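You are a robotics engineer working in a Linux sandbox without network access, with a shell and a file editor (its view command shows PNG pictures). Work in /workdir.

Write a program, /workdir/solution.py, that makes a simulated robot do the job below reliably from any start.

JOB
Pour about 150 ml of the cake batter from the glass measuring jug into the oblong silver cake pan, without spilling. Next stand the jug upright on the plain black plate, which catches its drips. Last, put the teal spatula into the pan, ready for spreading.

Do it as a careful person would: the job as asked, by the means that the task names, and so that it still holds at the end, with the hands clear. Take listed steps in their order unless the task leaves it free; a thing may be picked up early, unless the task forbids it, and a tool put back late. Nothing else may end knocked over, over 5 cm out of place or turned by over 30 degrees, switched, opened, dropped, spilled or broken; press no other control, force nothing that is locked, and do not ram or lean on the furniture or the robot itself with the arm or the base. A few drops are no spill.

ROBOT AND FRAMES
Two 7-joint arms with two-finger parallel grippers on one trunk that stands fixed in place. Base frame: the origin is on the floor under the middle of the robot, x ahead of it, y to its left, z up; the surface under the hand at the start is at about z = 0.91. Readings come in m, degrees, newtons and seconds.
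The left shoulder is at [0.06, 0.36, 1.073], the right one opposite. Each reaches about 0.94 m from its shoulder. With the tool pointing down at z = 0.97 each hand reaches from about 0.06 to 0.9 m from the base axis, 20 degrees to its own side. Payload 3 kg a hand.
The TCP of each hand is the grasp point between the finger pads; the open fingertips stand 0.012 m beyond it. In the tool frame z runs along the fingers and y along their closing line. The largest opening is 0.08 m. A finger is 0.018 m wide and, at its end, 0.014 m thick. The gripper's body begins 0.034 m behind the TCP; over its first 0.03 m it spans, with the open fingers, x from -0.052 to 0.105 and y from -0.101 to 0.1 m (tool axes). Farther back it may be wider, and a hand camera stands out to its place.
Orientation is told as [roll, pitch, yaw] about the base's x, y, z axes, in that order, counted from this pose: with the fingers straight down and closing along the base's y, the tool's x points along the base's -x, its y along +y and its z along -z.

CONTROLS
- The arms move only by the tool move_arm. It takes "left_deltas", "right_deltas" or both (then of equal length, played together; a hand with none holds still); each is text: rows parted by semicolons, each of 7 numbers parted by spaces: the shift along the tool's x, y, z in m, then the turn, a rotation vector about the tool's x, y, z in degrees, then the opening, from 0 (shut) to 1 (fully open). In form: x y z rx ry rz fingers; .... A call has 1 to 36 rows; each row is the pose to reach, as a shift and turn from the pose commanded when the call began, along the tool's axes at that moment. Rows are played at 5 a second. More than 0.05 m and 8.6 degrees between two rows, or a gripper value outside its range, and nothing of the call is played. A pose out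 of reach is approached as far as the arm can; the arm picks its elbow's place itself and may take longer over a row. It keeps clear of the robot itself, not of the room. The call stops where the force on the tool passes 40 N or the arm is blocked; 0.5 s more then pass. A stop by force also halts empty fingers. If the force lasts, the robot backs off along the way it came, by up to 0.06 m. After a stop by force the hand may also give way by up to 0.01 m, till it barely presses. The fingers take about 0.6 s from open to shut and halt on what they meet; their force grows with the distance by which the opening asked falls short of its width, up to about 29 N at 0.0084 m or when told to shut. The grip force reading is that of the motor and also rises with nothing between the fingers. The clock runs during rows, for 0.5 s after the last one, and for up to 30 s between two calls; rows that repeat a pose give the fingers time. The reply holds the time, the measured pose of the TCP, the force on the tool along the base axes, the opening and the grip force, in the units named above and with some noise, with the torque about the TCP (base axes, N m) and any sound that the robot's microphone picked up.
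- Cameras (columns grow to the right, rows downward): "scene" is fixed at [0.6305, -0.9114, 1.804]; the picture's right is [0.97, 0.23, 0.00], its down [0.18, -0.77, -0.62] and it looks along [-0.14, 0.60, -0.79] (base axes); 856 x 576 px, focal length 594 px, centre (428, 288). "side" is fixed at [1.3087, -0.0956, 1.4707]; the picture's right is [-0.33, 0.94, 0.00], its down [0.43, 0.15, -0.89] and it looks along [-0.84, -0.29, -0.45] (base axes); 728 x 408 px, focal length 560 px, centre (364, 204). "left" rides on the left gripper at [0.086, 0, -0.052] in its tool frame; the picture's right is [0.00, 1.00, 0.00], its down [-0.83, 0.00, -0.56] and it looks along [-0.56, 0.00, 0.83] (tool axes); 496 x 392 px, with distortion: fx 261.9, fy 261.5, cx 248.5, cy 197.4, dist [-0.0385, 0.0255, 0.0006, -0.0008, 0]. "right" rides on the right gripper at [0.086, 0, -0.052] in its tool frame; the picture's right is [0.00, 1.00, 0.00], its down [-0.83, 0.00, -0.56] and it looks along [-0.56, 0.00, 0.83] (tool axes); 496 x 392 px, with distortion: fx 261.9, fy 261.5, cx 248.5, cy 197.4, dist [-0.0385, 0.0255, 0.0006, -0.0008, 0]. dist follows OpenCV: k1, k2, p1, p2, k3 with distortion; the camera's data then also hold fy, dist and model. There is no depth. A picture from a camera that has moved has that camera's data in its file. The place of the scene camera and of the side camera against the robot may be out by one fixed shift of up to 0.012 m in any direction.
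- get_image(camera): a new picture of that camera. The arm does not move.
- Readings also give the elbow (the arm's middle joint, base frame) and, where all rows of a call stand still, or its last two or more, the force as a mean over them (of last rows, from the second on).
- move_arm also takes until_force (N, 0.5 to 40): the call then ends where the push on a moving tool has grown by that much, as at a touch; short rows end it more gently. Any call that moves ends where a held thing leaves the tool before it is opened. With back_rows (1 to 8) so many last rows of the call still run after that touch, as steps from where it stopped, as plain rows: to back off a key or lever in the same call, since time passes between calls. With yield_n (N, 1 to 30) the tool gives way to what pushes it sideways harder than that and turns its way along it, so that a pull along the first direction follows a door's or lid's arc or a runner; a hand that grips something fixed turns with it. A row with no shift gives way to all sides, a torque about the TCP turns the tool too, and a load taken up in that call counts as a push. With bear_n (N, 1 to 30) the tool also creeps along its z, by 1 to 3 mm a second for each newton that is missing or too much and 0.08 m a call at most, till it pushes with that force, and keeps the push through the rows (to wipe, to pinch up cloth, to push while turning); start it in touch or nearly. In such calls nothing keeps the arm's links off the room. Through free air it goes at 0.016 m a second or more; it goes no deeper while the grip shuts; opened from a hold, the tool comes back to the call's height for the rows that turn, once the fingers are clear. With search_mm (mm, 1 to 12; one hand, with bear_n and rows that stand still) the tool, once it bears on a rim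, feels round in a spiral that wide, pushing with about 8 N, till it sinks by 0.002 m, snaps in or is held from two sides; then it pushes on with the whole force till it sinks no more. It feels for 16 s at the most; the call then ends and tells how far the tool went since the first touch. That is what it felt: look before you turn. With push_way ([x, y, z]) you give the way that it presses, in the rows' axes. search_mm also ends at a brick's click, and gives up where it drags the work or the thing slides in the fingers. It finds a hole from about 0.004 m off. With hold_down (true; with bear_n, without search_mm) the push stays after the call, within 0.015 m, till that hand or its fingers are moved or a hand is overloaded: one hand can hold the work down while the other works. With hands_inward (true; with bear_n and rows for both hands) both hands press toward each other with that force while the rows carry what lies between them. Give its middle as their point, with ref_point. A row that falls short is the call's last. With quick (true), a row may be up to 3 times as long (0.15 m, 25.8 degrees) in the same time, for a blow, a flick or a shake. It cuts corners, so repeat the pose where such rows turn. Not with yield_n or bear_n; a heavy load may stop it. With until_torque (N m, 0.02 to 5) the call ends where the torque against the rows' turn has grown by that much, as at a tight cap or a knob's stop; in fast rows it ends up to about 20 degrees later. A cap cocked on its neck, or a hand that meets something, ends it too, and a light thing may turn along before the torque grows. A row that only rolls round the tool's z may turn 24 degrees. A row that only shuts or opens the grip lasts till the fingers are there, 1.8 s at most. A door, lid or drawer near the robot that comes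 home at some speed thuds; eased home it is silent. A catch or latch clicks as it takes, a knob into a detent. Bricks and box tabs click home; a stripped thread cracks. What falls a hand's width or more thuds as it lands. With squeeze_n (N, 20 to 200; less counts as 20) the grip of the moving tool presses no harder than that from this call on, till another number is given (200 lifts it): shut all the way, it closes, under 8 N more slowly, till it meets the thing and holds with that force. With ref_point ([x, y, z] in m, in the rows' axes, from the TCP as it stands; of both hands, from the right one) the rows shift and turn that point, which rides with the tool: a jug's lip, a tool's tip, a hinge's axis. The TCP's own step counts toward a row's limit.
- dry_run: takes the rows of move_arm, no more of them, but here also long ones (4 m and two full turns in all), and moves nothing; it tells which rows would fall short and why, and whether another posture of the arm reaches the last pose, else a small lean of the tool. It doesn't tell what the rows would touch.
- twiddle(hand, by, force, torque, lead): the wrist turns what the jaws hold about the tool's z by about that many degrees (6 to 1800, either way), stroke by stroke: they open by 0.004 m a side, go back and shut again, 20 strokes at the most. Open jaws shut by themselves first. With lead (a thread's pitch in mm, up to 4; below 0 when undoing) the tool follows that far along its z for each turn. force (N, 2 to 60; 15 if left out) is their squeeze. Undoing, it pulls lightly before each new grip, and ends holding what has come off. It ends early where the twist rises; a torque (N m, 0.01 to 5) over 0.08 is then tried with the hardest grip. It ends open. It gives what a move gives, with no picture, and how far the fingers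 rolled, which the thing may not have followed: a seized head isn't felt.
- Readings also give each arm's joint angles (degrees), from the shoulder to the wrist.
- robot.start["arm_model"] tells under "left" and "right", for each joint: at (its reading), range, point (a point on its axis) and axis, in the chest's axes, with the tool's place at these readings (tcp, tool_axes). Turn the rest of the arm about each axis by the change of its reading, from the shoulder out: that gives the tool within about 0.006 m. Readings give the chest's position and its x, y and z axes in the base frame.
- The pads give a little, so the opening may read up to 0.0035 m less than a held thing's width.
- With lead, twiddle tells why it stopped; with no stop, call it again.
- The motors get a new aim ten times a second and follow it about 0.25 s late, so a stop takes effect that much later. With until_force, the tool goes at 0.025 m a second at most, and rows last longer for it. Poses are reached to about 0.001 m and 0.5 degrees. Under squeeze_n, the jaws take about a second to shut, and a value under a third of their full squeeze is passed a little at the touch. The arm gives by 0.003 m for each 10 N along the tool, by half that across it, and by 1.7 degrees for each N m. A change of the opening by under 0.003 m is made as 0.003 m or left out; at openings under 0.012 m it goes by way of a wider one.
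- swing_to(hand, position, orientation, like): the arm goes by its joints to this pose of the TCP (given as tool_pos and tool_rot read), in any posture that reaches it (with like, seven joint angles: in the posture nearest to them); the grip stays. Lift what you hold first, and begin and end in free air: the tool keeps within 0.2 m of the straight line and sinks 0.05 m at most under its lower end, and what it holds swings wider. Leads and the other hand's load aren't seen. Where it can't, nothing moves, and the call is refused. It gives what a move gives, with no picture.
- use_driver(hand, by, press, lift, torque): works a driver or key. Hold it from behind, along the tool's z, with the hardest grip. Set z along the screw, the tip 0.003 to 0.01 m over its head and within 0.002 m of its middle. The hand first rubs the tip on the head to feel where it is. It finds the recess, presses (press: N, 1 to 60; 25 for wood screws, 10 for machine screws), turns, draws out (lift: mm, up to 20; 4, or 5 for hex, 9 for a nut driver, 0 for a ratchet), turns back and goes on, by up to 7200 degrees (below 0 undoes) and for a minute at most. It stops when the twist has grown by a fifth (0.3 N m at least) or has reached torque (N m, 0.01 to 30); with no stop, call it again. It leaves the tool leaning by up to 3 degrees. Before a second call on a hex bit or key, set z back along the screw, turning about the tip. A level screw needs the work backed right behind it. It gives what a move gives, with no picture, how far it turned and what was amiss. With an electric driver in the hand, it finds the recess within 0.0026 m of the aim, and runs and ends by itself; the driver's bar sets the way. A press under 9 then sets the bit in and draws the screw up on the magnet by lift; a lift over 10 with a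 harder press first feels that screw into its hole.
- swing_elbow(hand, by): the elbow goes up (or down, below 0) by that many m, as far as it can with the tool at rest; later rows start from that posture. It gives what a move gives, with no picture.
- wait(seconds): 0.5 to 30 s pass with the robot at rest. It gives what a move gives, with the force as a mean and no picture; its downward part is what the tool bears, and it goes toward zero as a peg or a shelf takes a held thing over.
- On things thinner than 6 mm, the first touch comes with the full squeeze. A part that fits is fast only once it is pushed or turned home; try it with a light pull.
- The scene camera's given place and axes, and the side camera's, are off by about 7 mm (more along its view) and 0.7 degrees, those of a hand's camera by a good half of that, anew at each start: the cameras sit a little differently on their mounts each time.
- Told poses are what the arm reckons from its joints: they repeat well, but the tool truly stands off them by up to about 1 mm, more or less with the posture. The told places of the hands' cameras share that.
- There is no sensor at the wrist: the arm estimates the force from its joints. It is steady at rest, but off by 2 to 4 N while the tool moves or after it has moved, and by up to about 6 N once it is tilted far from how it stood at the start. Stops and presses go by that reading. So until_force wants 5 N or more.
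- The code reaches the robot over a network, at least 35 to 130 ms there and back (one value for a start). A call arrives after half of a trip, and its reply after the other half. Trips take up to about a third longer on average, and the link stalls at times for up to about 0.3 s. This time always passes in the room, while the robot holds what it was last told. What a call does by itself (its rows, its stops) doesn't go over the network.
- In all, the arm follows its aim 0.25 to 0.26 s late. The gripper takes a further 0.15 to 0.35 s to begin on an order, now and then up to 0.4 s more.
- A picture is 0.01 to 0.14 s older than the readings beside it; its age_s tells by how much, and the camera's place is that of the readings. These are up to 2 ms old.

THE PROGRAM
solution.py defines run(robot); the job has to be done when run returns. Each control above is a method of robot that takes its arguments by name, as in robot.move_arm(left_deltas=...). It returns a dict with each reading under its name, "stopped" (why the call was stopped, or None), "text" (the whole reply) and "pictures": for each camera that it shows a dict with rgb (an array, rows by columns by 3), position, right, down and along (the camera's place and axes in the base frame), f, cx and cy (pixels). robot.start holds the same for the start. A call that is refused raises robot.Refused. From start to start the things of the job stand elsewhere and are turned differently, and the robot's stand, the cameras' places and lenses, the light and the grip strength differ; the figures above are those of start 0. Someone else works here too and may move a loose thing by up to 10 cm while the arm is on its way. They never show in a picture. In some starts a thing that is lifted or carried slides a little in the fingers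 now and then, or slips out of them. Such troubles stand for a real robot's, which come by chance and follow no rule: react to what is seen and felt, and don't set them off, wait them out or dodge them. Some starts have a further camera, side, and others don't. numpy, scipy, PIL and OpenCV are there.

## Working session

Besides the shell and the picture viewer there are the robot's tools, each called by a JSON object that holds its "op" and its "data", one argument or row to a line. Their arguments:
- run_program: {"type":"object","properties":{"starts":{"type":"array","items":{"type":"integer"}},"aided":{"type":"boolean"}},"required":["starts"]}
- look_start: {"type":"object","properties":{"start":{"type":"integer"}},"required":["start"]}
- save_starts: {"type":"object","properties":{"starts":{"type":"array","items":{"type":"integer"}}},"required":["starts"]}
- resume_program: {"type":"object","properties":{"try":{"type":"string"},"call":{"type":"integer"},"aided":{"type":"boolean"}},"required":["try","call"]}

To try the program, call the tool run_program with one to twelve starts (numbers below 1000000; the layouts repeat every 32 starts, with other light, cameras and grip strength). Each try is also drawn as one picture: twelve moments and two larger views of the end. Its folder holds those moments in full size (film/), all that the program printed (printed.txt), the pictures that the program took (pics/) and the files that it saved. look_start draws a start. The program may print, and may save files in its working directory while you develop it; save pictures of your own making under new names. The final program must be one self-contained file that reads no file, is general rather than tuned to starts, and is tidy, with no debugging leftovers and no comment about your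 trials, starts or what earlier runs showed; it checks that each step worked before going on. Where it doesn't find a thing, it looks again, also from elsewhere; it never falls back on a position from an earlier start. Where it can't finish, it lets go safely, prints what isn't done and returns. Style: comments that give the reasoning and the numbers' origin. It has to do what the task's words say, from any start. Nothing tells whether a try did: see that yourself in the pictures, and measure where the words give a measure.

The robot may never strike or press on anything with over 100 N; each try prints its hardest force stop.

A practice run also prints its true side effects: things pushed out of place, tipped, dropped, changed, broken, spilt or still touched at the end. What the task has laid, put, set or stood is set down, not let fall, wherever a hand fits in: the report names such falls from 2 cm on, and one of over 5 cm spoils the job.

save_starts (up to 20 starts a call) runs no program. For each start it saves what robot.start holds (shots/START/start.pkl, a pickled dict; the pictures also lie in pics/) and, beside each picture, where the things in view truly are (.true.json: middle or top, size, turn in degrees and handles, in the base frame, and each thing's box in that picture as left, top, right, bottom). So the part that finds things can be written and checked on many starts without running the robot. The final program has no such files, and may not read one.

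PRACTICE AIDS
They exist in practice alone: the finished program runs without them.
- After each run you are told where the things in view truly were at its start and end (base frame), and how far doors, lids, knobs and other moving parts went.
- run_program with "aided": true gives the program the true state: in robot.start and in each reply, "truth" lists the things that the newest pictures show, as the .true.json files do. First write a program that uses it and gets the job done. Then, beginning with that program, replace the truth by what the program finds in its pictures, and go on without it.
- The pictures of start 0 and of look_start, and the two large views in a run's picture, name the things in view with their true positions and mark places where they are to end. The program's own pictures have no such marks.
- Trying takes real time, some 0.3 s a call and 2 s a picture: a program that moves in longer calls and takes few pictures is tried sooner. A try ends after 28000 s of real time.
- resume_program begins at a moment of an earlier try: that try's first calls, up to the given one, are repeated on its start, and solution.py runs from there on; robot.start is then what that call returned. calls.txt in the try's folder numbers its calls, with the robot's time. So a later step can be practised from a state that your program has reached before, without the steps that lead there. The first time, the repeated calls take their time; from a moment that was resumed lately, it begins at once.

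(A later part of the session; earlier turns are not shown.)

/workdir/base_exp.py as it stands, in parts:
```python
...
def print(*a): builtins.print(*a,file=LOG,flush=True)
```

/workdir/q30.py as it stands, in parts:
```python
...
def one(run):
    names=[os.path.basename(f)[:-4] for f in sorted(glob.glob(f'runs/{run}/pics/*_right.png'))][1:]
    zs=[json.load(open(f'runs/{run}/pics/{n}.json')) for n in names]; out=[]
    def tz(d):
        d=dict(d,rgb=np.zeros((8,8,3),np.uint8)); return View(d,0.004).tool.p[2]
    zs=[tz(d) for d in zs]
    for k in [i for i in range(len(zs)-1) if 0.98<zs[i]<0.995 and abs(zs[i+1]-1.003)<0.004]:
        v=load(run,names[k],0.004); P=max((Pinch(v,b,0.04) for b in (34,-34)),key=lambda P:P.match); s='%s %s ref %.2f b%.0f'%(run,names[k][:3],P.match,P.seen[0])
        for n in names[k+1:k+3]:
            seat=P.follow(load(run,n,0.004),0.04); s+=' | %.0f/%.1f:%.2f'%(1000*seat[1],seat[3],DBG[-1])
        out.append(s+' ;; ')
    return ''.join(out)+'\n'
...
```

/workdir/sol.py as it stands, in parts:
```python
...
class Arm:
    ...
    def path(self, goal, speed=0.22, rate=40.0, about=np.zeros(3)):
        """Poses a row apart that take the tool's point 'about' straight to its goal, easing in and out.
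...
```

View /workdir/v112.png

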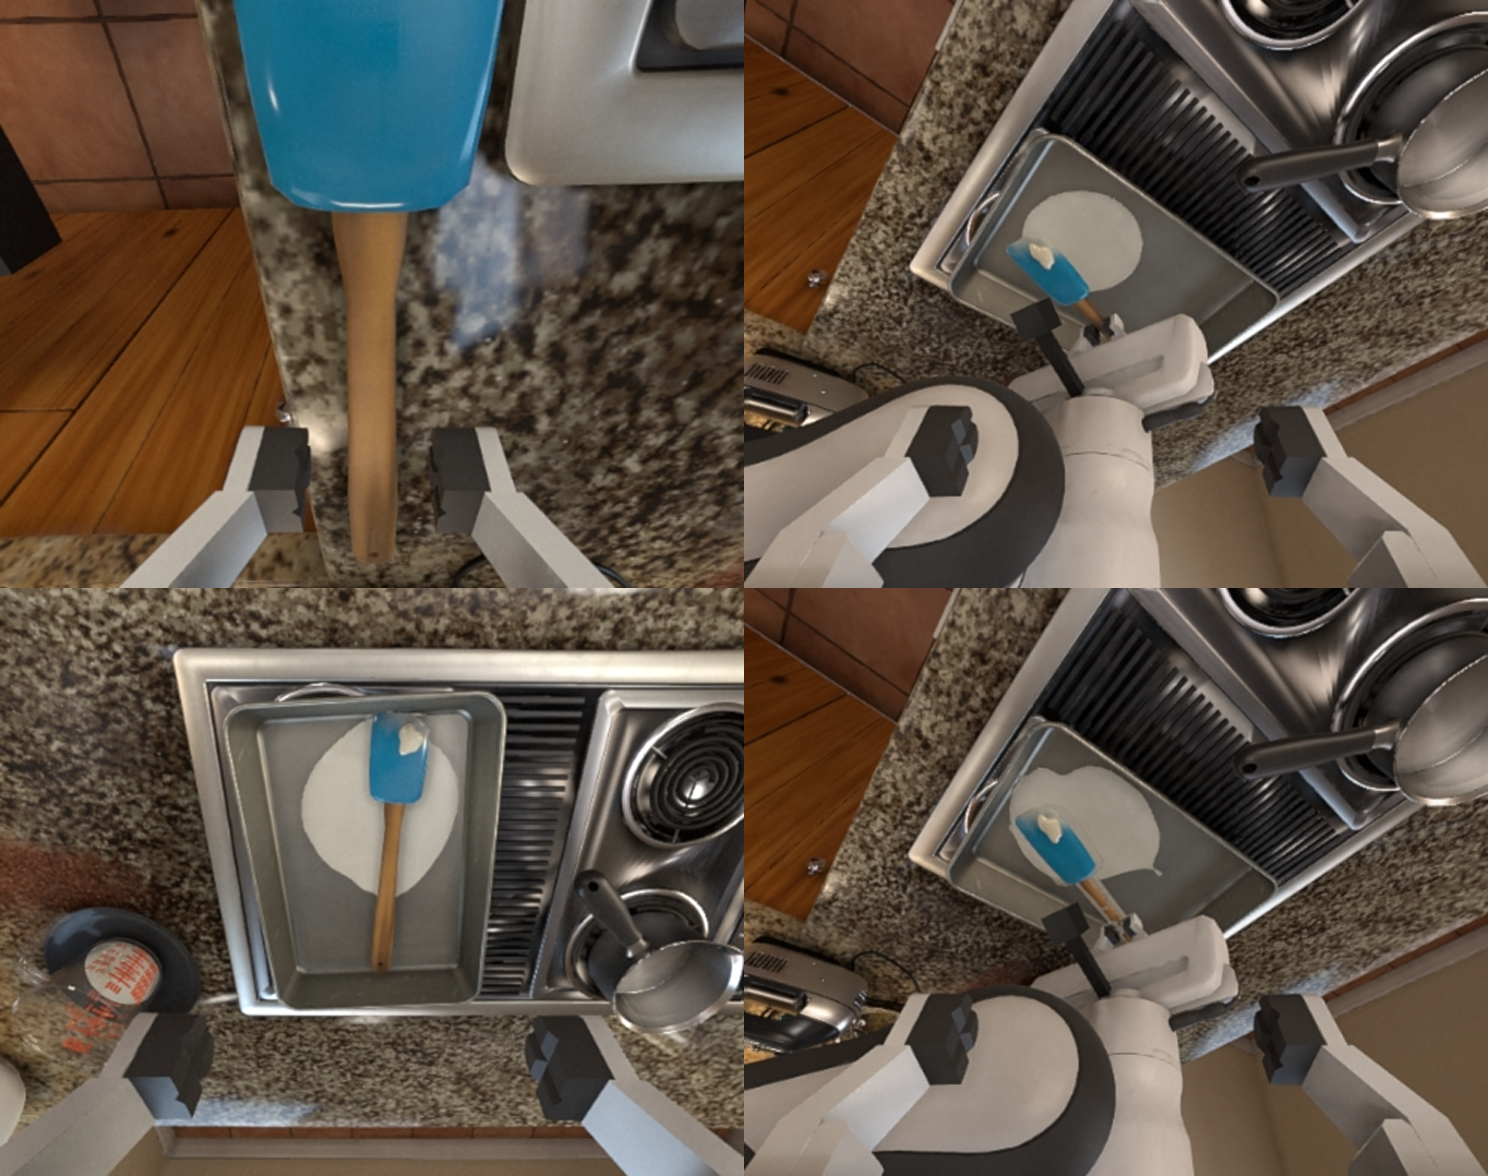

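```bash
cd /workdir && sed -n '95,220p' src/d_things.py; cat src/b_view.py | head -120; cat q18.py | head -30
```

```text
        if strength > 0.1 and around > 0.8:
            return Pose(place)
    return None


# The spatula's frame: origin in its middle, x toward the blade.  It is 0.311 m long and 0.011 m thick.
BLADE = Shape(0.043, 0.029, 0.008)
BLADE_ROOT, BLADE_MIDDLE = np.array([0.07, 0.0, 0.0]), np.array([0.113, 0.0, 0.0])
SPATULA_ENDS = [(0.155, 0, 0), (-0.155, 0, 0)]
SPATULA_Z = 0.005                       # of its middle, over what it lies on


def spatula_edges():
    """Points and outward normals on the sides of the handle, and on the clean half of the blade's outline."""
    x = np.tile(np.arange(-0.14, 0.066, 0.008), 2)
    normals = np.outer(np.repeat((-1, 1), len(x) // 2), (0, 1, 0))
    half = np.interp(x, (-0.14, -0.1, 0.0, 0.03, 0.06), (0.0125, 0.012, 0.008, 0.007, 0.009))
    points, outward = BLADE.outline(90)
    clean = (points[:, 0] < 0.005) & (np.abs(points[:, 1]) > 0.003)
    return ((np.outer(x, (1, 0, 0)) + half[:, None] * normals, normals),
            (points[clean] + BLADE_MIDDLE, outward[clean]))


def spatula_colours(view):
    """How much like the handle's wood and like the blade's teal each pixel is, from 0 to 1."""
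    red, green, blue = np.moveaxis(blur(view.rgb, 0.7) / np.median(view.grey), 2, 0)
    return np.clip((red - blue) / 1.2, 0, 1), np.clip(((green + blue) / 2 - red) / 0.7 + 0.2, 0, 1)


def refit_spatula(view, guess, yaws=np.arange(-6, 6.1, 1), reach=0.008, rises=(0.0,)):
    """The spatula's pose if the colour steps at its handle's and blade's edges show near the guess, else None.
    The guess is turned about the blade, shifted sideways, and raised along the line of sight."""
    sight = view.pose.p - guess(BLADE_MIDDLE)
    shifts = np.concatenate([plan_grid((0, 0), reach, 0, reach / 8) + rise * sight / sight[2] for rise in rises])
    shifts, colours, edges, fits = shifts.reshape(-1, 1, 3), spatula_colours(view), spatula_edges(), []
    for yaw in yaws:
        pose, steps = guess @ Pose(BLADE_MIDDLE, turn('z', yaw)) @ Pose(-BLADE_MIDDLE), []
        for colour, (points, normals) in zip(colours, edges):
            inner, outer = (pose(points + way * normals) + shifts for way in (-0.003, 0.003))
            seen = view.sees(inner) & view.sees(outer)
            step = (view.sample(colour, inner) - view.sample(colour, outer)) * seen
            steps.append(step.sum(axis=1) / np.maximum(seen.sum(axis=1), 12))
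        k = np.argmax(sum(steps))
        fits.append((np.array(steps)[:, k], pose.shifted(shifts[k, 0])))
    steps, pose = max(fits, key=lambda fit: fit[0].sum())
    DBG.append(tuple(steps))
    # The handle's step is about 0.5 and the blade's 0.9; chance gives under 0.15 for one of them.
    return pose if steps.min() > 0.2 else None


def find_spatula(view, z=COUNTER_Z + SPATULA_Z):
    """The blade is a teal patch, and the handle runs out from it in some direction.  The spatula is taken
    to lie level, at the height that the blade's size tells; z is a guess of that."""
    plan, teal = Plan(view, *ANYWHERE, z, 0.003), spatula_colours(view)[1]
    inside, outside = (plan.mean(teal, circle(0.03), *band)[0] for band in ((-1, 0), (0.02, 0.035)))
    heights = COUNTER_Z + SPATULA_Z + np.arange(0, 0.13, 0.015)
    for _, place in plan.peaks(inside - outside, 3):
        pose = refit_spatula(view, Pose(place - BLADE_MIDDLE), np.arange(0, 360, 3), 0.024)
        pose = pose and refit_spatula(view, pose, np.arange(-4, 4.1, 2), 0.016, heights - z)
        if pose is not None:
            return refit_spatula(view, pose)
    return None


def place_spatula(views, fits):
    """The spatula's true height and slope, from its level fits in a view from either side of it.

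    Each camera and its fit span a plane, and the spatula lies where the two planes meet.  The rays to the
    blade's root tell where along that line.
    """
    eyes = [view.pose.p for view in views]
    rays = [fit(BLADE_ROOT) - eye for fit, eye in zip(fits, eyes)]
    axis = np.cross(*[np.cross(ray, fit.R[:, 0]) for ray, fit in zip(rays, fits)])
    axis *= np.sign(axis @ fits[0].R[:, 0]) / np.linalg.norm(axis)
    near, far = np.linalg.lstsq(np.c_[rays[0], -rays[1]], eyes[1] - eyes[0], rcond=None)[0]
    # The outline that shows is the top's, 3 mm over the middle.
    root = (eyes[0] + near * rays[0] + eyes[1] + far * rays[1]) / 2 - 0.003 * UP
    return Pose(root, turn('z', heading(axis)) @ turn('y', -np.degrees(np.arcsin(axis[2])))) @ Pose(-BLADE_ROOT)


# Batter runs out into a level disc 8.5 mm deep, which is what the fall of the level in the jug gives.
PUDDLE_DEPTH = 0.00853
PUDDLE_Z = -0.052                       # of the edge that shows, in the pan's frame


def measure_puddle(view, middle, radius):
    """The puddle's middle, its radius, and the share of its edge that shows; radius is what it last was."""
    bearing = np.radians(np.arange(0, 360, 6.0))
    out = np.c_[np.cos(bearing), np.sin(bearing), 0 * bearing]
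    # Between two looks the puddle gains less than a disc of 75 mm radius, which is the whole 150 ml.
    radii = np.arange(max(radius - 0.008, 0.004), min(np.hypot(radius, 0.075), 0.1), 0.001)
    best = (-np.inf,)
    for centre in plan_grid(middle, 0.021, middle[2], 0.003).reshape(-1, 3):
        rings = view.sample(view.light, centre + radii[None, :, None] * out[:, None])
        score = np.tanh((rings[:, :-4] - rings[:, 4:]) / 0.05).mean(axis=0)
        best = max(best, (score.max(), radii[score.argmax() + 2], tuple(centre)))
    _, radius, centre = best
    pose, growth, seen, fits = fit_outline(view, view.light, circle(radius), Pose(centre), falling,
                                           (0.005, 0.005, 0, 0, 0.005), (3, 2))
    return pose.p, radius + growth, seen * fits


def puddle_ml(radius):
    return 1e6 * np.pi * radius ** 2 * PUDDLE_DEPTH
# ---------------------------------------------------------------- pictures

def blur(image, sigma):
    return cv2.GaussianBlur(image, (0, 0), sigma)


class View:
    """One picture with its camera.  A hand camera's view also knows the tool's pose and the opening."""

    def __init__(self, picture, opening=None, mount=np.zeros(6)):
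        self.rgb = picture['rgb'].astype(np.float32)
        self.grey = self.rgb.mean(axis=2)
        # Red parts batter, steel and granite best from the black plate; its logarithm takes out the exposure.
        self.light = np.log(blur(self.rgb[..., 0], 0.7) + 15)
        self.edges = blur(np.tanh(np.hypot(*np.gradient(self.light)) / 0.08), 0.8)
        self.focal = np.array([picture['f'], picture.get('fy', picture['f'])])
        self.centre = np.array([picture['cx'], picture['cy']])
        self.dist = np.array(picture.get('dist', np.zeros(5)), float)
        u, _, vt = np.linalg.svd(np.array([picture[k] for k in ('right', 'down', 'along')], float).T)
        self.told = Pose(picture['position'], u @ vt)
        self.correct(mount)
        self.clear = np.ones_like(self.grey)
        if opening is not None:
            axes = np.array([[0, 1, 0], np.cross(CAMERA_ALONG, [0, 1, 0]), CAMERA_ALONG]).T
            self.tool = self.told @ Pose(CAMERA_AT, axes).inverse()
            self.mask_fingers(opening)

    def correct(self, mount):
        """Take the camera's offset on its mount into account."""
        self.pose = self.told.nudged(mount)

    def mask_fingers(self, opening):
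        """Pad and shank as boxes (x, y from the pad's face, z), 3 mm larger than they are."""
        for side in (-1, 1):
            for half, outer, top, tip in ((0.012, 0.018, -0.010, 0.016), (0.014, 0.031, -0.040, -0.004)):
                corners = [(x, side * (opening / 2 + y), z)
                           for x in (-half, half) for y in (-0.004, outer) for z in (top, tip)]
                self.hide(self.tool(corners))

    def hide(self, corners):
        """Leave out of the picture what the body with these corners covers."""
        cv2.fillConvexPoly(self.clear, cv2.convexHull(self.project(corners).astype(np.int32)), 0)

    def project(self, points):
        """The pixels of points in the room, by OpenCV's lens model."""
        q = (points - self.pose.p) @ self.pose.R
        depth = np.maximum(q[..., 2], 0.01)
        x, y = np.clip(q[..., 0] / depth, -2, 2), np.clip(q[..., 1] / depth, -2, 2)
        k1, k2, p1, p2, k3 = self.dist
        r2 = x * x + y * y
        radial = 1 + r2 * (k1 + r2 * (k2 + r2 * k3))
        bent = np.stack([x * radial + 2 * p1 * x * y + p2 * (r2 + 2 * x * x),
                         y * radial + 2 * p2 * x * y + p1 * (r2 + 2 * y * y)], axis=-1)
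        return bent * self.focal + self.centre

    def on_plane(self, pixels, z):
        """Where the pixels' rays meet the level plane at height z."""
        flat = ((pixels - self.centre) / self.focal).reshape(-1, 1, 2)
        flat = cv2.undistortPoints(flat, np.eye(3), self.dist).reshape(-1, 2)
        rays = np.c_[flat, np.ones(len(flat))] @ self.pose.R.T
        return self.pose.p + rays * ((z - self.pose.p[2]) / rays[:, 2:])

    def sample(self, image, points):
        """The image's values at a two-dimensional array of points in the room; 0 outside the picture."""
        pixels = self.project(points).astype(np.float32)
        return cv2.remap(image, pixels[..., 0], pixels[..., 1], cv2.INTER_LINEAR)

    def sees(self, points):
        return self.sample(self.clear, points) > 0.99


def plan_grid(middle, half, z, step):
    """Points of a level square.  Sampling a view there gives a plan: rows along x, columns along y."""
    ticks = np.arange(-half, half, step)
    x, y = np.meshgrid(middle[0] + ticks, middle[1] + ticks, indexing='ij')
    return np.stack([x, y, np.full_like(x, z)], axis=-1)


def calibrate_mount(views, middle):
    """The hand camera's offset on its mount, and the median misfit.

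    The camera sits several mm off its told place, too much for a finger that goes into a jug.  The
    offset is the one with which the granite's specks fall on the same spots in all views.
    """
    grid = plan_grid(middle, 0.2, COUNTER_Z, 0.001)
    sift, found = cv2.SIFT_create(1200), []
    for view in views:
        plan = np.clip(view.sample(view.grey, grid) * 1.5, 0, 255).astype(np.uint8)
        seen = cv2.erode(view.sees(grid).astype(np.uint8), np.ones((9, 9), np.uint8))
        keys, words = sift.detectAndCompute(plan, seen)
        if len(keys) > 20:
            spots = grid[0, 0] + 0.001 * np.array([(key.pt[1], key.pt[0], 0) for key in keys])
            found.append((view, spots, words, view.project(spots)))
    pairs = []
    for i, (a, spots_a, words_a, pixels_a) in enumerate(found):
        # Lowe's ratio test; and no mounting error moves a speck by 25 mm.
        for b, spots_b, words_b, pixels_b in found[:i]:
            same = np.array([(m.queryIdx, m.trainIdx) for m, n in cv2.BFMatcher().knnMatch(words_a, words_b, k=2)
                             if m.distance < 0.7 * n.distance
                             and np.linalg.norm(spots_a[m.queryIdx] - spots_b[m.trainIdx]) < 0.025])
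            if len(same) > 10:
                pairs.append((a, pixels_a[same[:, 0]], b, pixels_b[same[:, 1]]))
    if len(pairs) < 3:
        return None, np.inf

    def misfit(mount):
        for view in views:
            view.correct(mount)
        gaps = [(a.on_plane(pa, COUNTER_Z) - b.on_plane(pb, COUNTER_Z))[:, :2].ravel() for a, pa, b, pb in pairs]
        return np.concatenate(gaps + [0.1 * mount])

    fit = least_squares(misfit, np.zeros(6), loss='cauchy', f_scale=0.0005, x_scale=0.001)
    return fit.x, np.median(np.abs(misfit(fit.x)))


def peak(values):
    """Index of each row's largest value, between samples by a parabola, and that value."""
    rows, k = np.arange(len(values)), np.clip(values.argmax(axis=1), 1, values.shape[1] - 2)
    before, top, after = values[rows, k - 1], values[rows, k], values[rows, k + 1]
    return k + np.clip((after - before) / np.maximum(2 * (2 * top - before - after), 1e-9), -1, 1), top
from ev import *
import json
from PIL import Image, ImageDraw
def load(run,name,opening=0.08):
    d=json.load(open(f'runs/{run}/pics/{name}.json')); d['rgb']=np.array(Image.open(f'runs/{run}/pics/{name}.png').convert('RGB')); return View(d,opening)
def hide(v,P,side):
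    grip=Pose((BALANCE_X,0,0.007),turn('z',180)@TOOL_DOWN); pose=level_pose(0,0,0,180+side*23); g=P@pose.shifted((0.003,-pose(grip.p)[1],0))
    T=level_pose(*g.p[:2],SPATULA_CARRY_Z,g.yaw)@grip; v.hide(T(np.r_[HAND-(0,0,0.034),HAND-(0,0,0.12)]))
if __name__=='__main__':
  ims=[]
  for run,P,names in (('031_start24',level_pose(0.615,-0.132,PAN_RIM_Z,3),('177_left','184_left')),('031_start21',level_pose(0.665,-0.082,PAN_RIM_Z,3),('168_left',))):
    for n in names:
        v=load(run,n); hide(v,P,-1 if '24' in run else 1); pan=find_pan(v,P); print(run,n,v.pose.p,pan and ((1000*(pan.p-P.p)).round(1),round(pan.yaw-3,1)),DBG[-1])
        im=Image.fromarray(v.rgb.astype(np.uint8)).resize((744,588),Image.LANCZOS); dr=ImageDraw.Draw(im)
        for pose,col in ((P,'red'),(pan,'lime')):
            if pose is None: continue
            for q in (v.project(pose(PAN_RIM.outline(60)[0]))+0.5)*1.5: dr.ellipse([q[0]-1,q[1]-1,q[0]+1,q[1]+1],fill=col)
        ims.append(np.array(im))
  ims.append(np.array(Image.open('runs/031_start21/pics/181_right.png').convert('RGB').resize((744,588),Image.LANCZOS)))
  Image.fromarray(np.vstack([np.hstack(ims[:2]),np.hstack(ims[2:])])).save('pics/v.png')
```

```bash
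cd /workdir && cat > q40.py <<'E'
import cv2,numpy as np,glob,os,re
ims=[]
for r in sorted(glob.glob('runs/046_*'))+sorted(glob.glob('runs/048_*')):
    fs=sorted(glob.glob(r+'/pics/*_left.png'))
    picks=fs[-1:] if 'start112' not in r else fs[-2:]
    for f in picks:
        i=cv2.imread(f)[90:260,130:340]
        i=cv2.resize(i,None,fx=1.6,fy=1.6,interpolation=cv2.INTER_CUBIC)
        cv2.putText(i,r[5:]+' '+os.path.basename(f)[:3],(4,16),0,0.55,(0,255,255),2)
        ims.append(i)
while len(ims)%5: ims.append(ims[0]*0)
cv2.imwrite('v_hold.png',np.vstack([np.hstack(ims[k:k+5]) for k in range(0,len(ims),5)]))
E
python3 q40.py
```

```text
(no output)
```

View /workdir/v_hold.png

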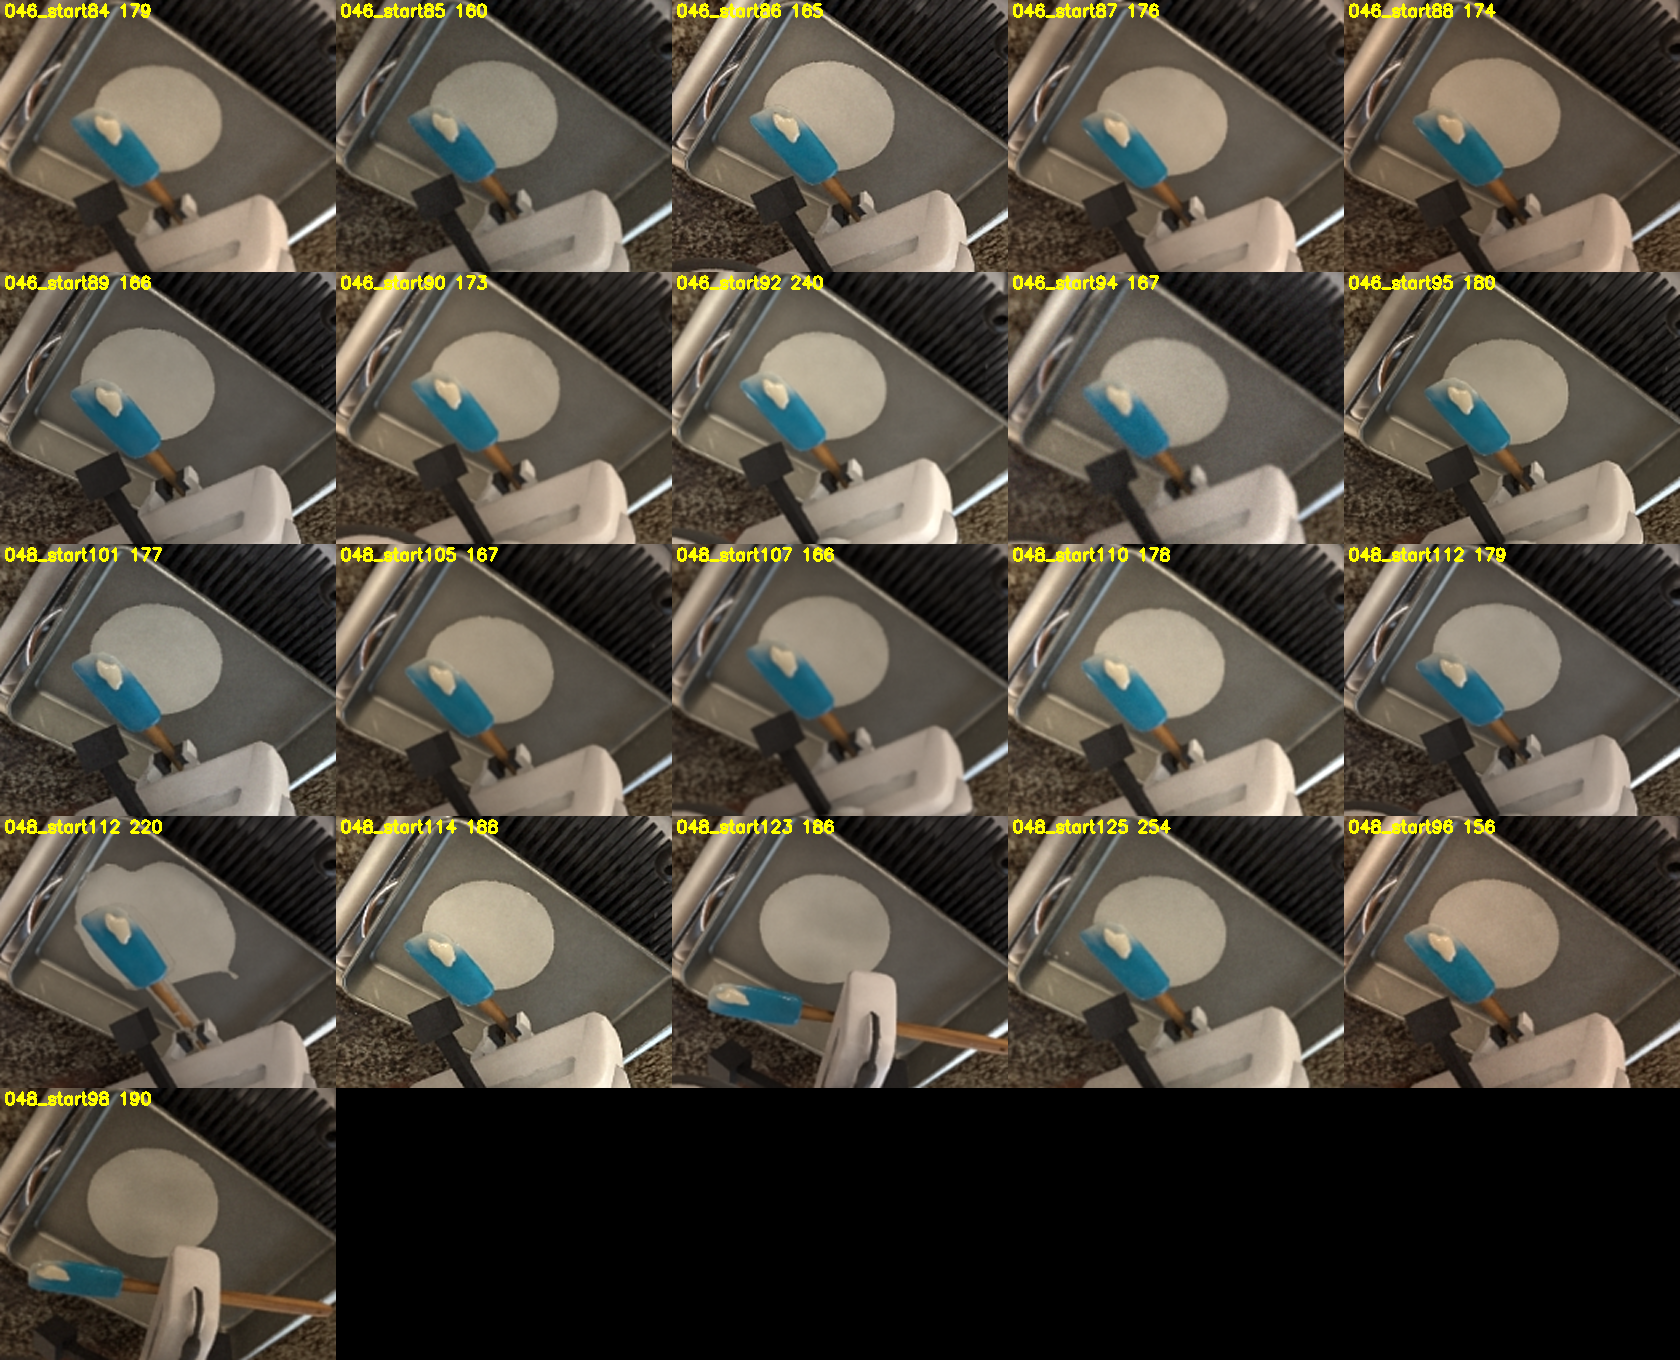

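```bash
cd /workdir && cat build.sh; cat dev_head.py dev_tail.py 2>/dev/null | head -90; ls *.py | head -100; sed -n '1,125p' runs/048_start123/calls.txt | awk '{printf "%s:%s:%s  ", $1, $2, substr($4,1,4)}'
```

```text
#!/bin/bash
# sol.py: sources as they are; dev.py: with recorder; final.py: without logging lines
cd /workdir; python3 - <<'PY'
import glob,re
s='\n\n\n'.join(open(f).read().strip('\n') for f in sorted(glob.glob('src/[a-z]_*.py')))+'\n'
open('sol.py','w').write(s)
open('dev.py','w').write(s+open('dev_rec.py').read())
open('final.py','w').write(''.join(l for l in s.splitlines(True) if not re.match(r'\s*(log\(|log_grip\(|DBG\.)',l)))
PY
base_exp.py
dev.py
dev_drag.py
dev_drop.py
dev_grip.py
dev_high.py
dev_hold.py
dev_hold2.py
dev_lay.py
dev_level.py
dev_rec.py
dev_sp.py
dev_sp2.py
dev_sp3.py
dev_truth.py
e1.py
e10.py
e11.py
e2.py
e3.py
e4.py
e5.py
e6.py
e7.py
e8.py
e9.py
ed.py
ev.py
f1.py
f2.py
final.py
final_025.py
final_031.py
final_032.py
final_037.py
final_046.py
fix1.py
fix2.py
fix3.py
fix4.py
fix5.py
fix6.py
g1.py
g2.py
g3.py
g4.py
g5.py
h1.py
h2.py
lib_dev.py
m1.py
m2.py
m3.py
m4.py
m5.py
q1.py
q10.py
q11.py
q12.py
q13.py
q14.py
q15.py
q16.py
q17.py
q18.py
q19.py
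q2.py
q20.py
q21.py
q22.py
q23.py
q24.py
q25.py
q26.py
q27.py
q28.py
q29.py
q3.py
q30.py
q31.py
q32.py
q4.py
q40.py
q5.py
q6.py
q7.py
q8.py
q9.py
slope_lib.py
sol.py
solution.py
t1.py
t10.py
t11.py
t12.py
t13.py
t14.py
t15.py
t2.py
t3.py
1:2.0:move  2:2.1:dry_  3:4.1:move  4:4.2:get_  5:5.3:dry_  6:6.3:move  7:6.4:get_  8:6.6:dry_  9:7.6:move  10:7.7:get_  11:8.0:dry_  12:10.8:move  13:10.9:get_  14:11.0:dry_  15:13.8:move  16:13.9:get_  17:14.0:dry_  18:16.6:move  19:16.6:get_  20:16.8:dry_  21:19.6:move  22:19.6:get_  23:28.3:move  24:29.1:move  25:29.2:get_  26:33.4:move  27:35.6:move  28:35.7:get_  29:37.7:move  30:37.8:get_  31:41.5:move  32:41.6:get_  33:46.7:move  34:46.8:get_  35:51.5:move  36:51.6:get_  37:55.8:move  38:55.9:dry_  39:56.0:dry_  40:58.4:move  41:58.4:get_  42:61.4:move  43:61.5:get_  44:62.4:move  45:62.5:get_  46:63.3:move  47:63.4:get_  48:64.3:move  49:64.4:get_  50:65.3:move  51:65.3:get_  52:66.3:move  53:66.4:get_  54:67.3:move  55:67.3:get_  56:68.2:move  57:68.3:get_  58:69.2:move  59:69.3:get_  60:70.2:move  61:70.2:get_  62:71.1:move  63:71.2:get_  64:72.0:move  65:72.1:get_  66:73.0:move  67:73.1:get_  68:73.9:move  69:74.0:get_  70:74.8:move  71:75.0:get_  72:75.8:move  73:75.9:get_  74:76.7:move  75:76.8:get_  76:77.8:move  77:77.9:get_  78:78.8:move  79:78.8:get_  80:79.7:move  81:79.8:get_  82:80.6:move  83:80.7:get_  84:81.5:move  85:81.7:get_  86:82.5:move  87:82.6:get_  88:83.4:move  89:83.5:get_  90:84.3:move  91:84.4:get_  92:85.3:move  93:85.4:get_  94:86.4:move  95:86.5:get_  96:88.4:move  97:90.0:wait  98:90.0:get_  99:92.3:move  100:94.9:move  101:95.0:get_  102:100.0:move  103:100.1:get_  104:104.0:move  105:104.1:get_  106:105.8:get_  107:106.0:dry_  108:107.9:move  109:108.0:get_  110:109.7:get_  111:113.3:move  112:114.1:move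  113:116.5:move  114:118.1:move  115:119.3:move  116:119.4:dry_  117:119.5:dry_  118:119.6:dry_  119:119.7:dry_  120:123.1:move  121:123.2:get_  122:123.6:dry_  123:126.4:move  124:126.5:get_  125:128.5:dry_  
```

```bash
cd /workdir && cat dev_rec.py
```

```text
# ---- dev only
import pickle, inspect, traceback
LOG = open('log.txt', 'w'); DBG = []
def log(*a): print(*a, file=LOG, flush=True)
REC = []; TRUTH = {}
def _picture(self):
    r = self.robot.get_image(camera=self.side)
    now = {t['name']: t for t in r.get('truth', None) or []}
    TRUTH.update(now)
    tag = '/'.join([f.function for f in inspect.stack(0)[1:5] if f.function not in ('look', 'run', '<listcomp>', '_run', '<module>', 'attempt')][::-1])
    REC.append(dict(tag=tag, side=self.side, pic=r['pictures'][self.side], width=self.width, truth=dict(TRUTH), fresh=list(now), time=self.reply['time'], mount=self.mount, tool=(self.pose.p, self.pose.R)))
    return View(r['pictures'][self.side], self.width, self.mount)
Arm.picture = _picture
_play = Arm.play
def _logged(self, poses, **o):
    s = _play(self, poses, **o)
    if (s and 'as much as was asked' not in s) or 'out of reach' in self.reply['text'] or 'clear of' in self.reply['text']: log('  STOP', self.side, self.reply['time'], s, o, self.pose.p, self.width, self.reply[self.side + '_wrist_force'], [l for l in self.reply['text'].split('\n') if 'reach' in l or 'clear' in l])
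    return s
Arm.play = _logged
_run = run
def run(robot):
    TRUTH.update({t['name']: t for t in robot.start.get('truth', None) or []})
    try: _run(robot)
    except Exception: log(traceback.format_exc()); print('CRASH')
    finally: pickle.dump(REC, open('rec.pkl', 'wb'))
NAMES = dict(jug='glass measuring jug', pan='oblong cake pan', plate='side plate', spatula='teal spatula')
def off(name, pose):
    if pose is None: return 'None'
    t = TRUTH.get(NAMES[name])
    if t is None: return '[%.4f %.4f %.4f yaw %.1f]' % (*pose.p, pose.yaw)
    T = level_pose(*t['centre'], t['yaw'] - 90 * (name == 'pan')) @ Pose((0.0168 * (name == 'jug'), 0, 0))
    return '[%.1f %.1f yaw %.1f%s]' % (*(1000 * (pose.p - T.p))[:2], 0 if name == 'plate' else wrap(pose.yaw - T.yaw), ' z %.0f tilt %.0f/%s' % (1000 * (pose.p - T.p)[2], pose.tilt, t['tilt']) if name == 'spatula' else '')
def in_hand(job):
    t = TRUTH.get(NAMES.get(job.load))
    if t is None: return ''
    return 'true-in-hand %s tilt %s w %.4f' % ((1000 * (job.held.inverse()(t['centre']) - ((-0.0168, 0, 0.055) if job.load == 'jug' else 0))).round(0), t['tilt'], job.right.width)
def log_grip(job, seat):
    REC[-1]['grip'] = seat; REC[-1]['depth'] = job.depth
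    log('  hold t %.1f match %.2f slide %.1f bearing %.1f twist %.1f droop %.1f' % (job.right.reply['time'], DBG[-1], 1000 * seat[1], seat[0], seat[2], seat[3]), in_hand(job))
```

View /workdir/runs/048_start123/film.png

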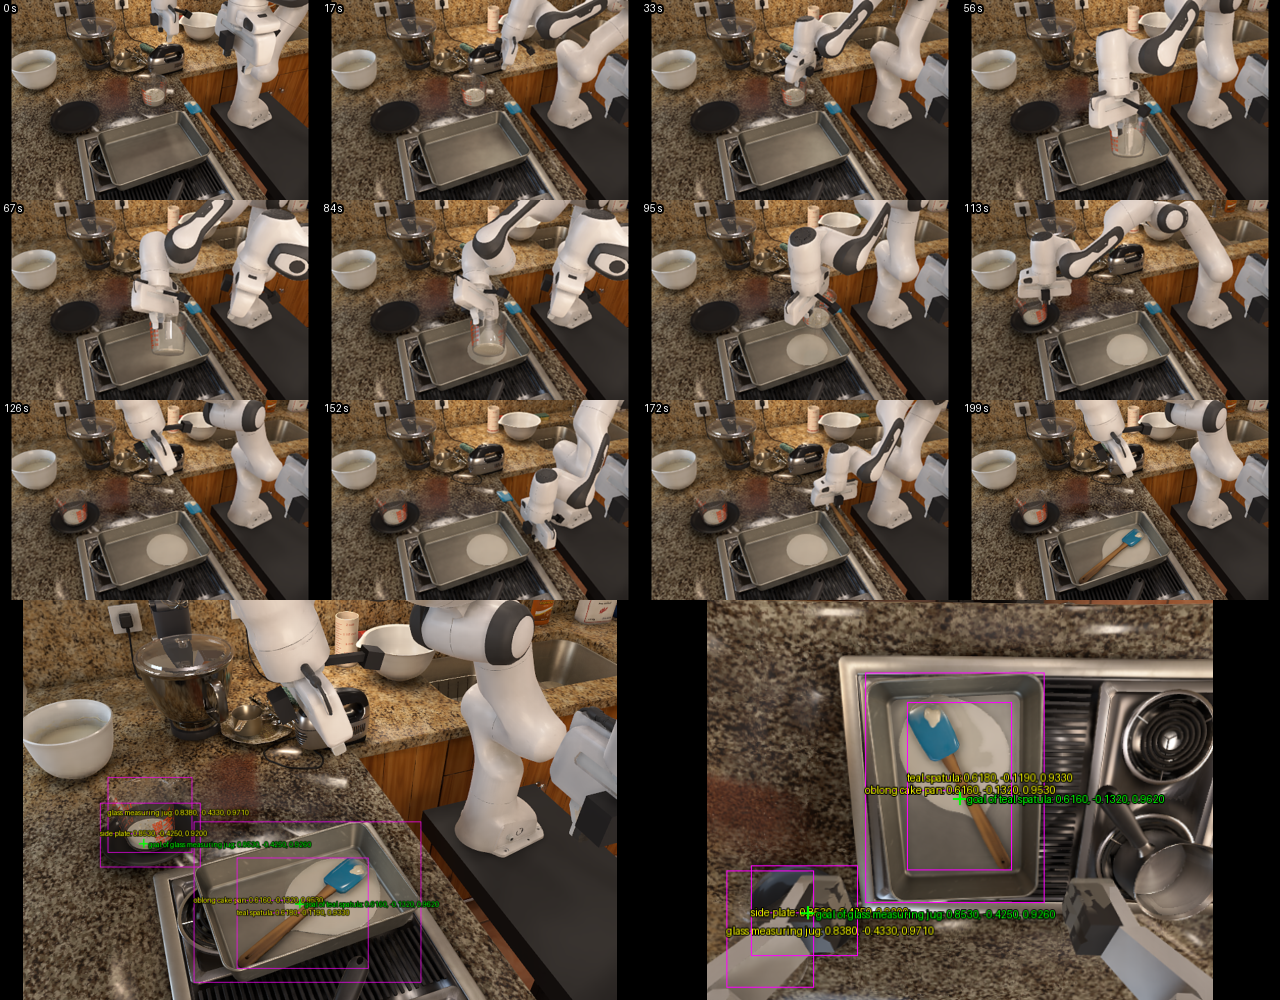

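```bash
cd /workdir && ./build.sh && cmp final.py final_046.py && cp dev.py solution.py
```

```text
(no output)
```

{"op": "run_program", "data": {
  "starts": [123],
  "aided": true
}}

```text
start 123: the program ran to its end; ended at 199 s after 170 calls; force stops 0; side effects: none; picture: runs/049_start123/film.png
truly, at the start (base frame, m): glass measuring jug middle [0.503, -0.446, 0.965], turned 72.0 degrees; oblong cake pan middle [0.615, -0.132, 0.953], turned 93.0 degrees; side plate middle [0.853, -0.425, 0.92], turned -100.0 degrees; teal spatula middle [0.364, -0.214, 0.915], turned -90.0 degrees; hand mixer speed slider middle [0.405, -0.643, 1.065], slid to 0.0 (shut 0.0, open 0.012); beater eject button middle [0.374, -0.645, 1.064], slid to -0.0 (shut 0.0, open 0.004); hand mixer middle [0.37, -0.654, 0.985], turned 94.0 degrees; measuring spoon middle [0.466, -0.729, 0.929], turned -65.0 degrees
truly, at the end (base frame, m): glass measuring jug middle [0.839, -0.433, 0.971], turned 29.0 degrees; oblong cake pan middle [0.615, -0.132, 0.953], turned 93.0 degrees; side plate middle [0.853, -0.425, 0.92], turned -100.0 degrees; teal spatula middle [0.618, -0.124, 0.933], turned -154.0 degrees; far left burner knob middle [0.485, 0.369, 0.926], turned to 0.0 degrees (shut 0.0, open 200.0); far right burner knob middle [0.583, 0.369, 0.926], turned to 0.0 degrees (shut 0.0, open 200.0)
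truly, parts that move: hand mixer speed slider slides from 0 (shut) to 12 (open) mm: 0 at the start, 0 to 0 on the way, 0 at the end; beater eject button slides from 0 (shut) to 4 (open) mm: -0 at the start, -0 to -0 on the way, -0 at the end; far left burner knob turns from 0 (shut) to 200 (open) degrees: 0 at the start, 0 to 0 on the way, 0 at the end; far right burner knob turns from 0 (shut) to 200 (open) degrees: 0 at the start, 0 to 0 on the way, 0 at the end; top peninsula drawer slides from 0 (shut) to 475 (open) mm: 0 at the start, 0 to 0 on the way, 0 at the end; oven temperature dial turns from 0 (shut) to 260 (open) degrees: 0 at the start, 0 to 0 on the way, 0 at the end; second peninsula drawer slides from 0 (shut) to 475 (open) mm: 0 at the start, 0 to 0 on the way, 0 at the end
Poured 148 ml.
All done.
```

```bash
cd /workdir && cp final_046.py solution.py && ls runs/049_start123 && grep -v puddle runs/049_start123/log.txt | cut -c1-260
```

```text
calls.txt
film
film.png
log.txt
pics
printed.txt
rec.pkl
solution.py
pan [-2.7 -0.8 yaw -0.4] plate [-4.4 -4.9 yaw 0.0]
jug [0.6 1.2 yaw -0.6] match 0.58 V 239 misfit 0.19 [  0.8   2.5   0.5  -2.9   2.4 -12. ]
pre-grasp -34.0 127 [2.0 -0.3 yaw -0.9] match 0.59
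closed on jug 0.0037 [ 0.4652 -0.4627  0.9881]
pinch [ 1.4324 -0.0026 -1.0964  0.    ] match 0.76
  hold t 37.6 match 0.75 slide 0.9 bearing -34.2 twist 0.2 droop 0.0 true-in-hand [-2.  1.  1.] tilt 1 w 0.0037
  hold t 41.4 match 0.75 slide 0.9 bearing -34.2 twist 0.2 droop 0.0 true-in-hand [-2.  0.  1.] tilt 1 w 0.0037
  hold t 46.5 match 0.69 slide 1.1 bearing -34.3 twist 0.1 droop 0.0 true-in-hand [-2.  1.  1.] tilt 1 w 0.0037
  hold t 51.4 match 0.75 slide 1.0 bearing -34.3 twist -0.0 droop 0.0 true-in-hand [-2.  1.  0.] tilt 1 w 0.0037
left [ 0.3992 -0.0247  1.1772] [0.9 -2.9 yaw -0.5] (np.float64(0.92), np.float64(0.78)) true-in-hand [-1.  1.  1.] tilt 35 w 0.0037
  hold t 95.0 match 0.77 slide 0.8 bearing -34.4 twist -0.0 droop 0.0 true-in-hand [-1.  1.  0.] tilt 1 w 0.0037
  hold t 100.0 match 0.78 slide 0.8 bearing -34.4 twist 0.0 droop 0.0 true-in-hand [-2.  0.  1.] tilt 1 w 0.0037
  hold t 103.8 match 0.77 slide 0.8 bearing -34.3 twist 0.1 droop 0.0 true-in-hand [-2.  1.  0.] tilt 1 w 0.0037
  plate [2.8 -0.1 yaw 0.0]
short 0 0
  hold t 108.0 match 0.76 slide 0.8 bearing -34.2 twist 0.1 droop 0.0 true-in-hand [-2.  1.  0.] tilt 1 w 0.0037
  touch 0.7 [-2.3, -2.0, -4.8]
set down jug [-1.2  0.9  1.1] 0.2 [-1.6, -1.7, -6.9]
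standing jug [-1.3 0.7 yaw 0.1] match 0.76
pan [-0.2 1.5 yaw 0.3] right camera V 147.2
in pan? [-3.0 -3.0 yaw -0.0 z 0 tilt 0/1]
spatula [2.0 -2.1 yaw -0.0 z 15 tilt 0/1] ['[1.1 -1.1 yaw -0.0 z 0 tilt 0/1]', '[2.0 -1.0 yaw -0.0 z 15 tilt 0/1]'] [-0.0 -1.2 yaw -0.0 z 3 tilt 0/1] [0.59 0.97]
  touch 0.4 [-2.0, -0.9, 2.1]
  made room 0.07 [ 0.3641 -0.1303  0.9233]
spatula [1.9 -0.2 yaw -0.0 z 15 tilt 0/1] ['[1.1 -1.3 yaw -0.0 z 0 tilt 0/1]', '[2.0 -1.0 yaw -0.0 z 15 tilt 0/1]'] [-0.0 -1.3 yaw -0.0 z 2 tilt 0/1] [0.55 0.97]
  pre-grasp [0.025 0.    0.007] 0 [1.0 -0.3 yaw -0.0 z 0 tilt 0/1] [0.58 1.  ]
  touch 0.2 [-1.3, -2.1, 1.4]
closed on spatula 0.0133 [ 0.3685 -0.3286  0.9232]
left [0.4824 0.0265 1.2889] [-0.5 1.9 yaw -0.5] (np.float64(0.71), np.float64(0.78)) true-in-hand [-1. -0. -1.] tilt 1 w 0.0129
  touch 1.1 [-1.0, -0.5, 2.5]
set down spatula [ 0.7 -0.3  2. ] 0.3 [-0.8, -1.1, 0.6]
pan [-0.1 1.4 yaw 0.3] right camera V 202.4
in pan? [-0.3 -0.9 yaw 0.0 z -3 tilt 0/4]
```

```bash
cd /workdir && paste <(awk '{print $1, $2-p, $4; p=$2}' runs/048_start123/calls.txt) <(awk '{print $1, $2-p, $4; p=$2}' runs/049_start123/calls.txt) | awk '$3!="get_image" && $3!="dry_run"' | awk '$1<45 || $1>94'
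```

```text
1 2 move_arm	1 2 move_arm
3 2 move_arm	3 2 move_arm
6 1 move_arm	6 0.9 move_arm
9 1 move_arm	9 1 move_arm
12 2.8 move_arm	12 2.8 move_arm
15 2.8 move_arm	15 2.8 move_arm
18 2.6 move_arm	18 2.6 move_arm
21 2.8 move_arm	21 2.8 move_arm
23 8.7 move_arm	23 8.5 move_arm
24 0.8 move_arm	24 1 move_arm
26 4.2 move_arm	26 4.3 move_arm
27 2.2 move_arm	27 2.2 move_arm
29 2 move_arm	29 2.1 move_arm
31 3.7 move_arm	31 3.7 move_arm
33 5.1 move_arm	33 5 move_arm
35 4.7 move_arm	35 4.8 move_arm
37 4.2 move_arm	37 4.4 move_arm
40 2.4 move_arm	40 2.4 move_arm
42 3 move_arm	42 3.1 move_arm
44 0.9 move_arm	44 0.9 move_arm
96 1.9 move_arm	96 1.9 move_arm
97 1.6 wait	97 1.5 wait
99 2.3 move_arm	99 2.3 move_arm
100 2.6 move_arm	100 2.6 move_arm
102 5 move_arm	102 4.9 move_arm
104 3.9 move_arm	104 3.7 move_arm
108 1.9 move_arm	108 2.5 move_arm
111 3.6 move_arm	111 3.8 move_arm
112 0.8 move_arm	112 0.8 move_arm
113 2.4 move_arm	113 3.1 move_arm
114 1.6 move_arm	114 1.6 move_arm
115 1.2 move_arm	115 1.2 move_arm
120 3.4 move_arm	120 3.4 move_arm
123 2.8 move_arm	123 2.8 move_arm
126 2 move_arm	126 2 move_arm
129 3.6 move_arm	129 3.6 move_arm
132 1.6 move_arm	132 1.6 move_arm
134 5.2 move_arm	134 5.1 move_arm
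135 2.2 move_arm	135 2.2 move_arm
136 2.8 move_arm	136 2.7 move_arm
137 0.8 move_arm	137 0.9 move_arm
138 4.6 move_arm	138 4.5 move_arm
139 2 move_arm	139 2 move_arm
141 3 move_arm	141 3 move_arm
144 3.5 move_arm	144 3.6 move_arm
147 1.6 move_arm	147 1.6 move_arm
149 2.9 move_arm	149 3.1 move_arm
150 1.2 move_arm	150 1.2 move_arm
152 1.5 move_arm	152 1.4 move_arm
153 2.3 move_arm	153 2.3 move_arm
154 0.8 move_arm	154 0.8 move_arm
155 2.2 move_arm	155 2.2 move_arm
157 2.4 move_arm	157 2.4 move_arm
158 1.8 move_arm	158 1.8 move_arm
159 3 move_arm	159 3 move_arm
161 2.9 move_arm	161 2.8 move_arm
162 3.2 move_arm	162 3.1 move_arm
163 0.8 move_arm	163 0.8 move_arm
164 2.2 move_arm	164 2.2 move_arm
165 1.6 move_arm	165 1.6 move_arm
166 2.2 move_arm	166 2.2 move_arm
167 1.2 move_arm	167 1.2 move_arm
169 2.2 move_arm	169 2.1 move_arm
```

```bash
cd /workdir && cat > q41.py <<'E'
import cv2,numpy as np,glob
ims=[]
for s in (114,123,125,96,98,101,105,107,110,112):
    r=f'runs/048_start{s}'
    a=cv2.imread(sorted(glob.glob(r+'/film/*.png'))[-1]); b=cv2.imread(sorted(glob.glob(r+'/pics/*_right.png'))[-1])
    a=cv2.resize(a,(int(a.shape[1]*320/a.shape[0]),320),interpolation=cv2.INTER_AREA)[:,:480]
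    a=np.pad(a,((0,0),(0,480-a.shape[1]),(0,0)))
    b=cv2.resize(b,(405,320),interpolation=cv2.INTER_AREA)
    i=np.hstack([a,b]); cv2.putText(i,str(s),(4,22),0,0.8,(0,255,255),2); ims.append(i)
    print(s,open(r+'/printed.txt').read().replace('\n',' | '))
cv2.imwrite('v_end48.png',np.vstack([np.hstack(ims[k:k+2]) for k in range(0,10,2)]))
E
python3 q41.py; cmp solution.py final_046.py && cmp solution.py runs/048_start112/solution.py && echo 'solution.py is the tested file'; grep -nE "open\(|pickle|truth|log\(|DBG|import " solution.py; awk 'length>120' solution.py | wc -l; python3 -c "import solution; print(solution.run)"
```

```text
114 Poured 152 ml. | All done. | 
123 Poured 150 ml. | All done. | 
125 Trouble: the jug has slid too far in the fingers. | Poured 153 ml. | All done. | 
96 Poured 148 ml. | All done. | 
98 Poured 150 ml. | All done. | 
101 Poured 149 ml. | All done. | 
105 Poured 149 ml. | All done. | 
107 Poured 149 ml. | All done. | 
110 Poured 151 ml. | All done. | 
112 Poured 147 ml. | Trouble: the spatula has slipped out of the fingers. | All done. | 
solution.py is the tested file
6:from itertools import product
8:import cv2
9:import numpy as np
10:from scipy.optimize import least_squares
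11:from scipy.spatial.transform import Rotation
97:        self.light = np.log(blur(self.rgb[..., 0], 0.7) + 15)
469:        green = np.log(blur(view.rgb[..., 1], 0.6) + 15)
0
<function run at 0x7f859a096660>
```

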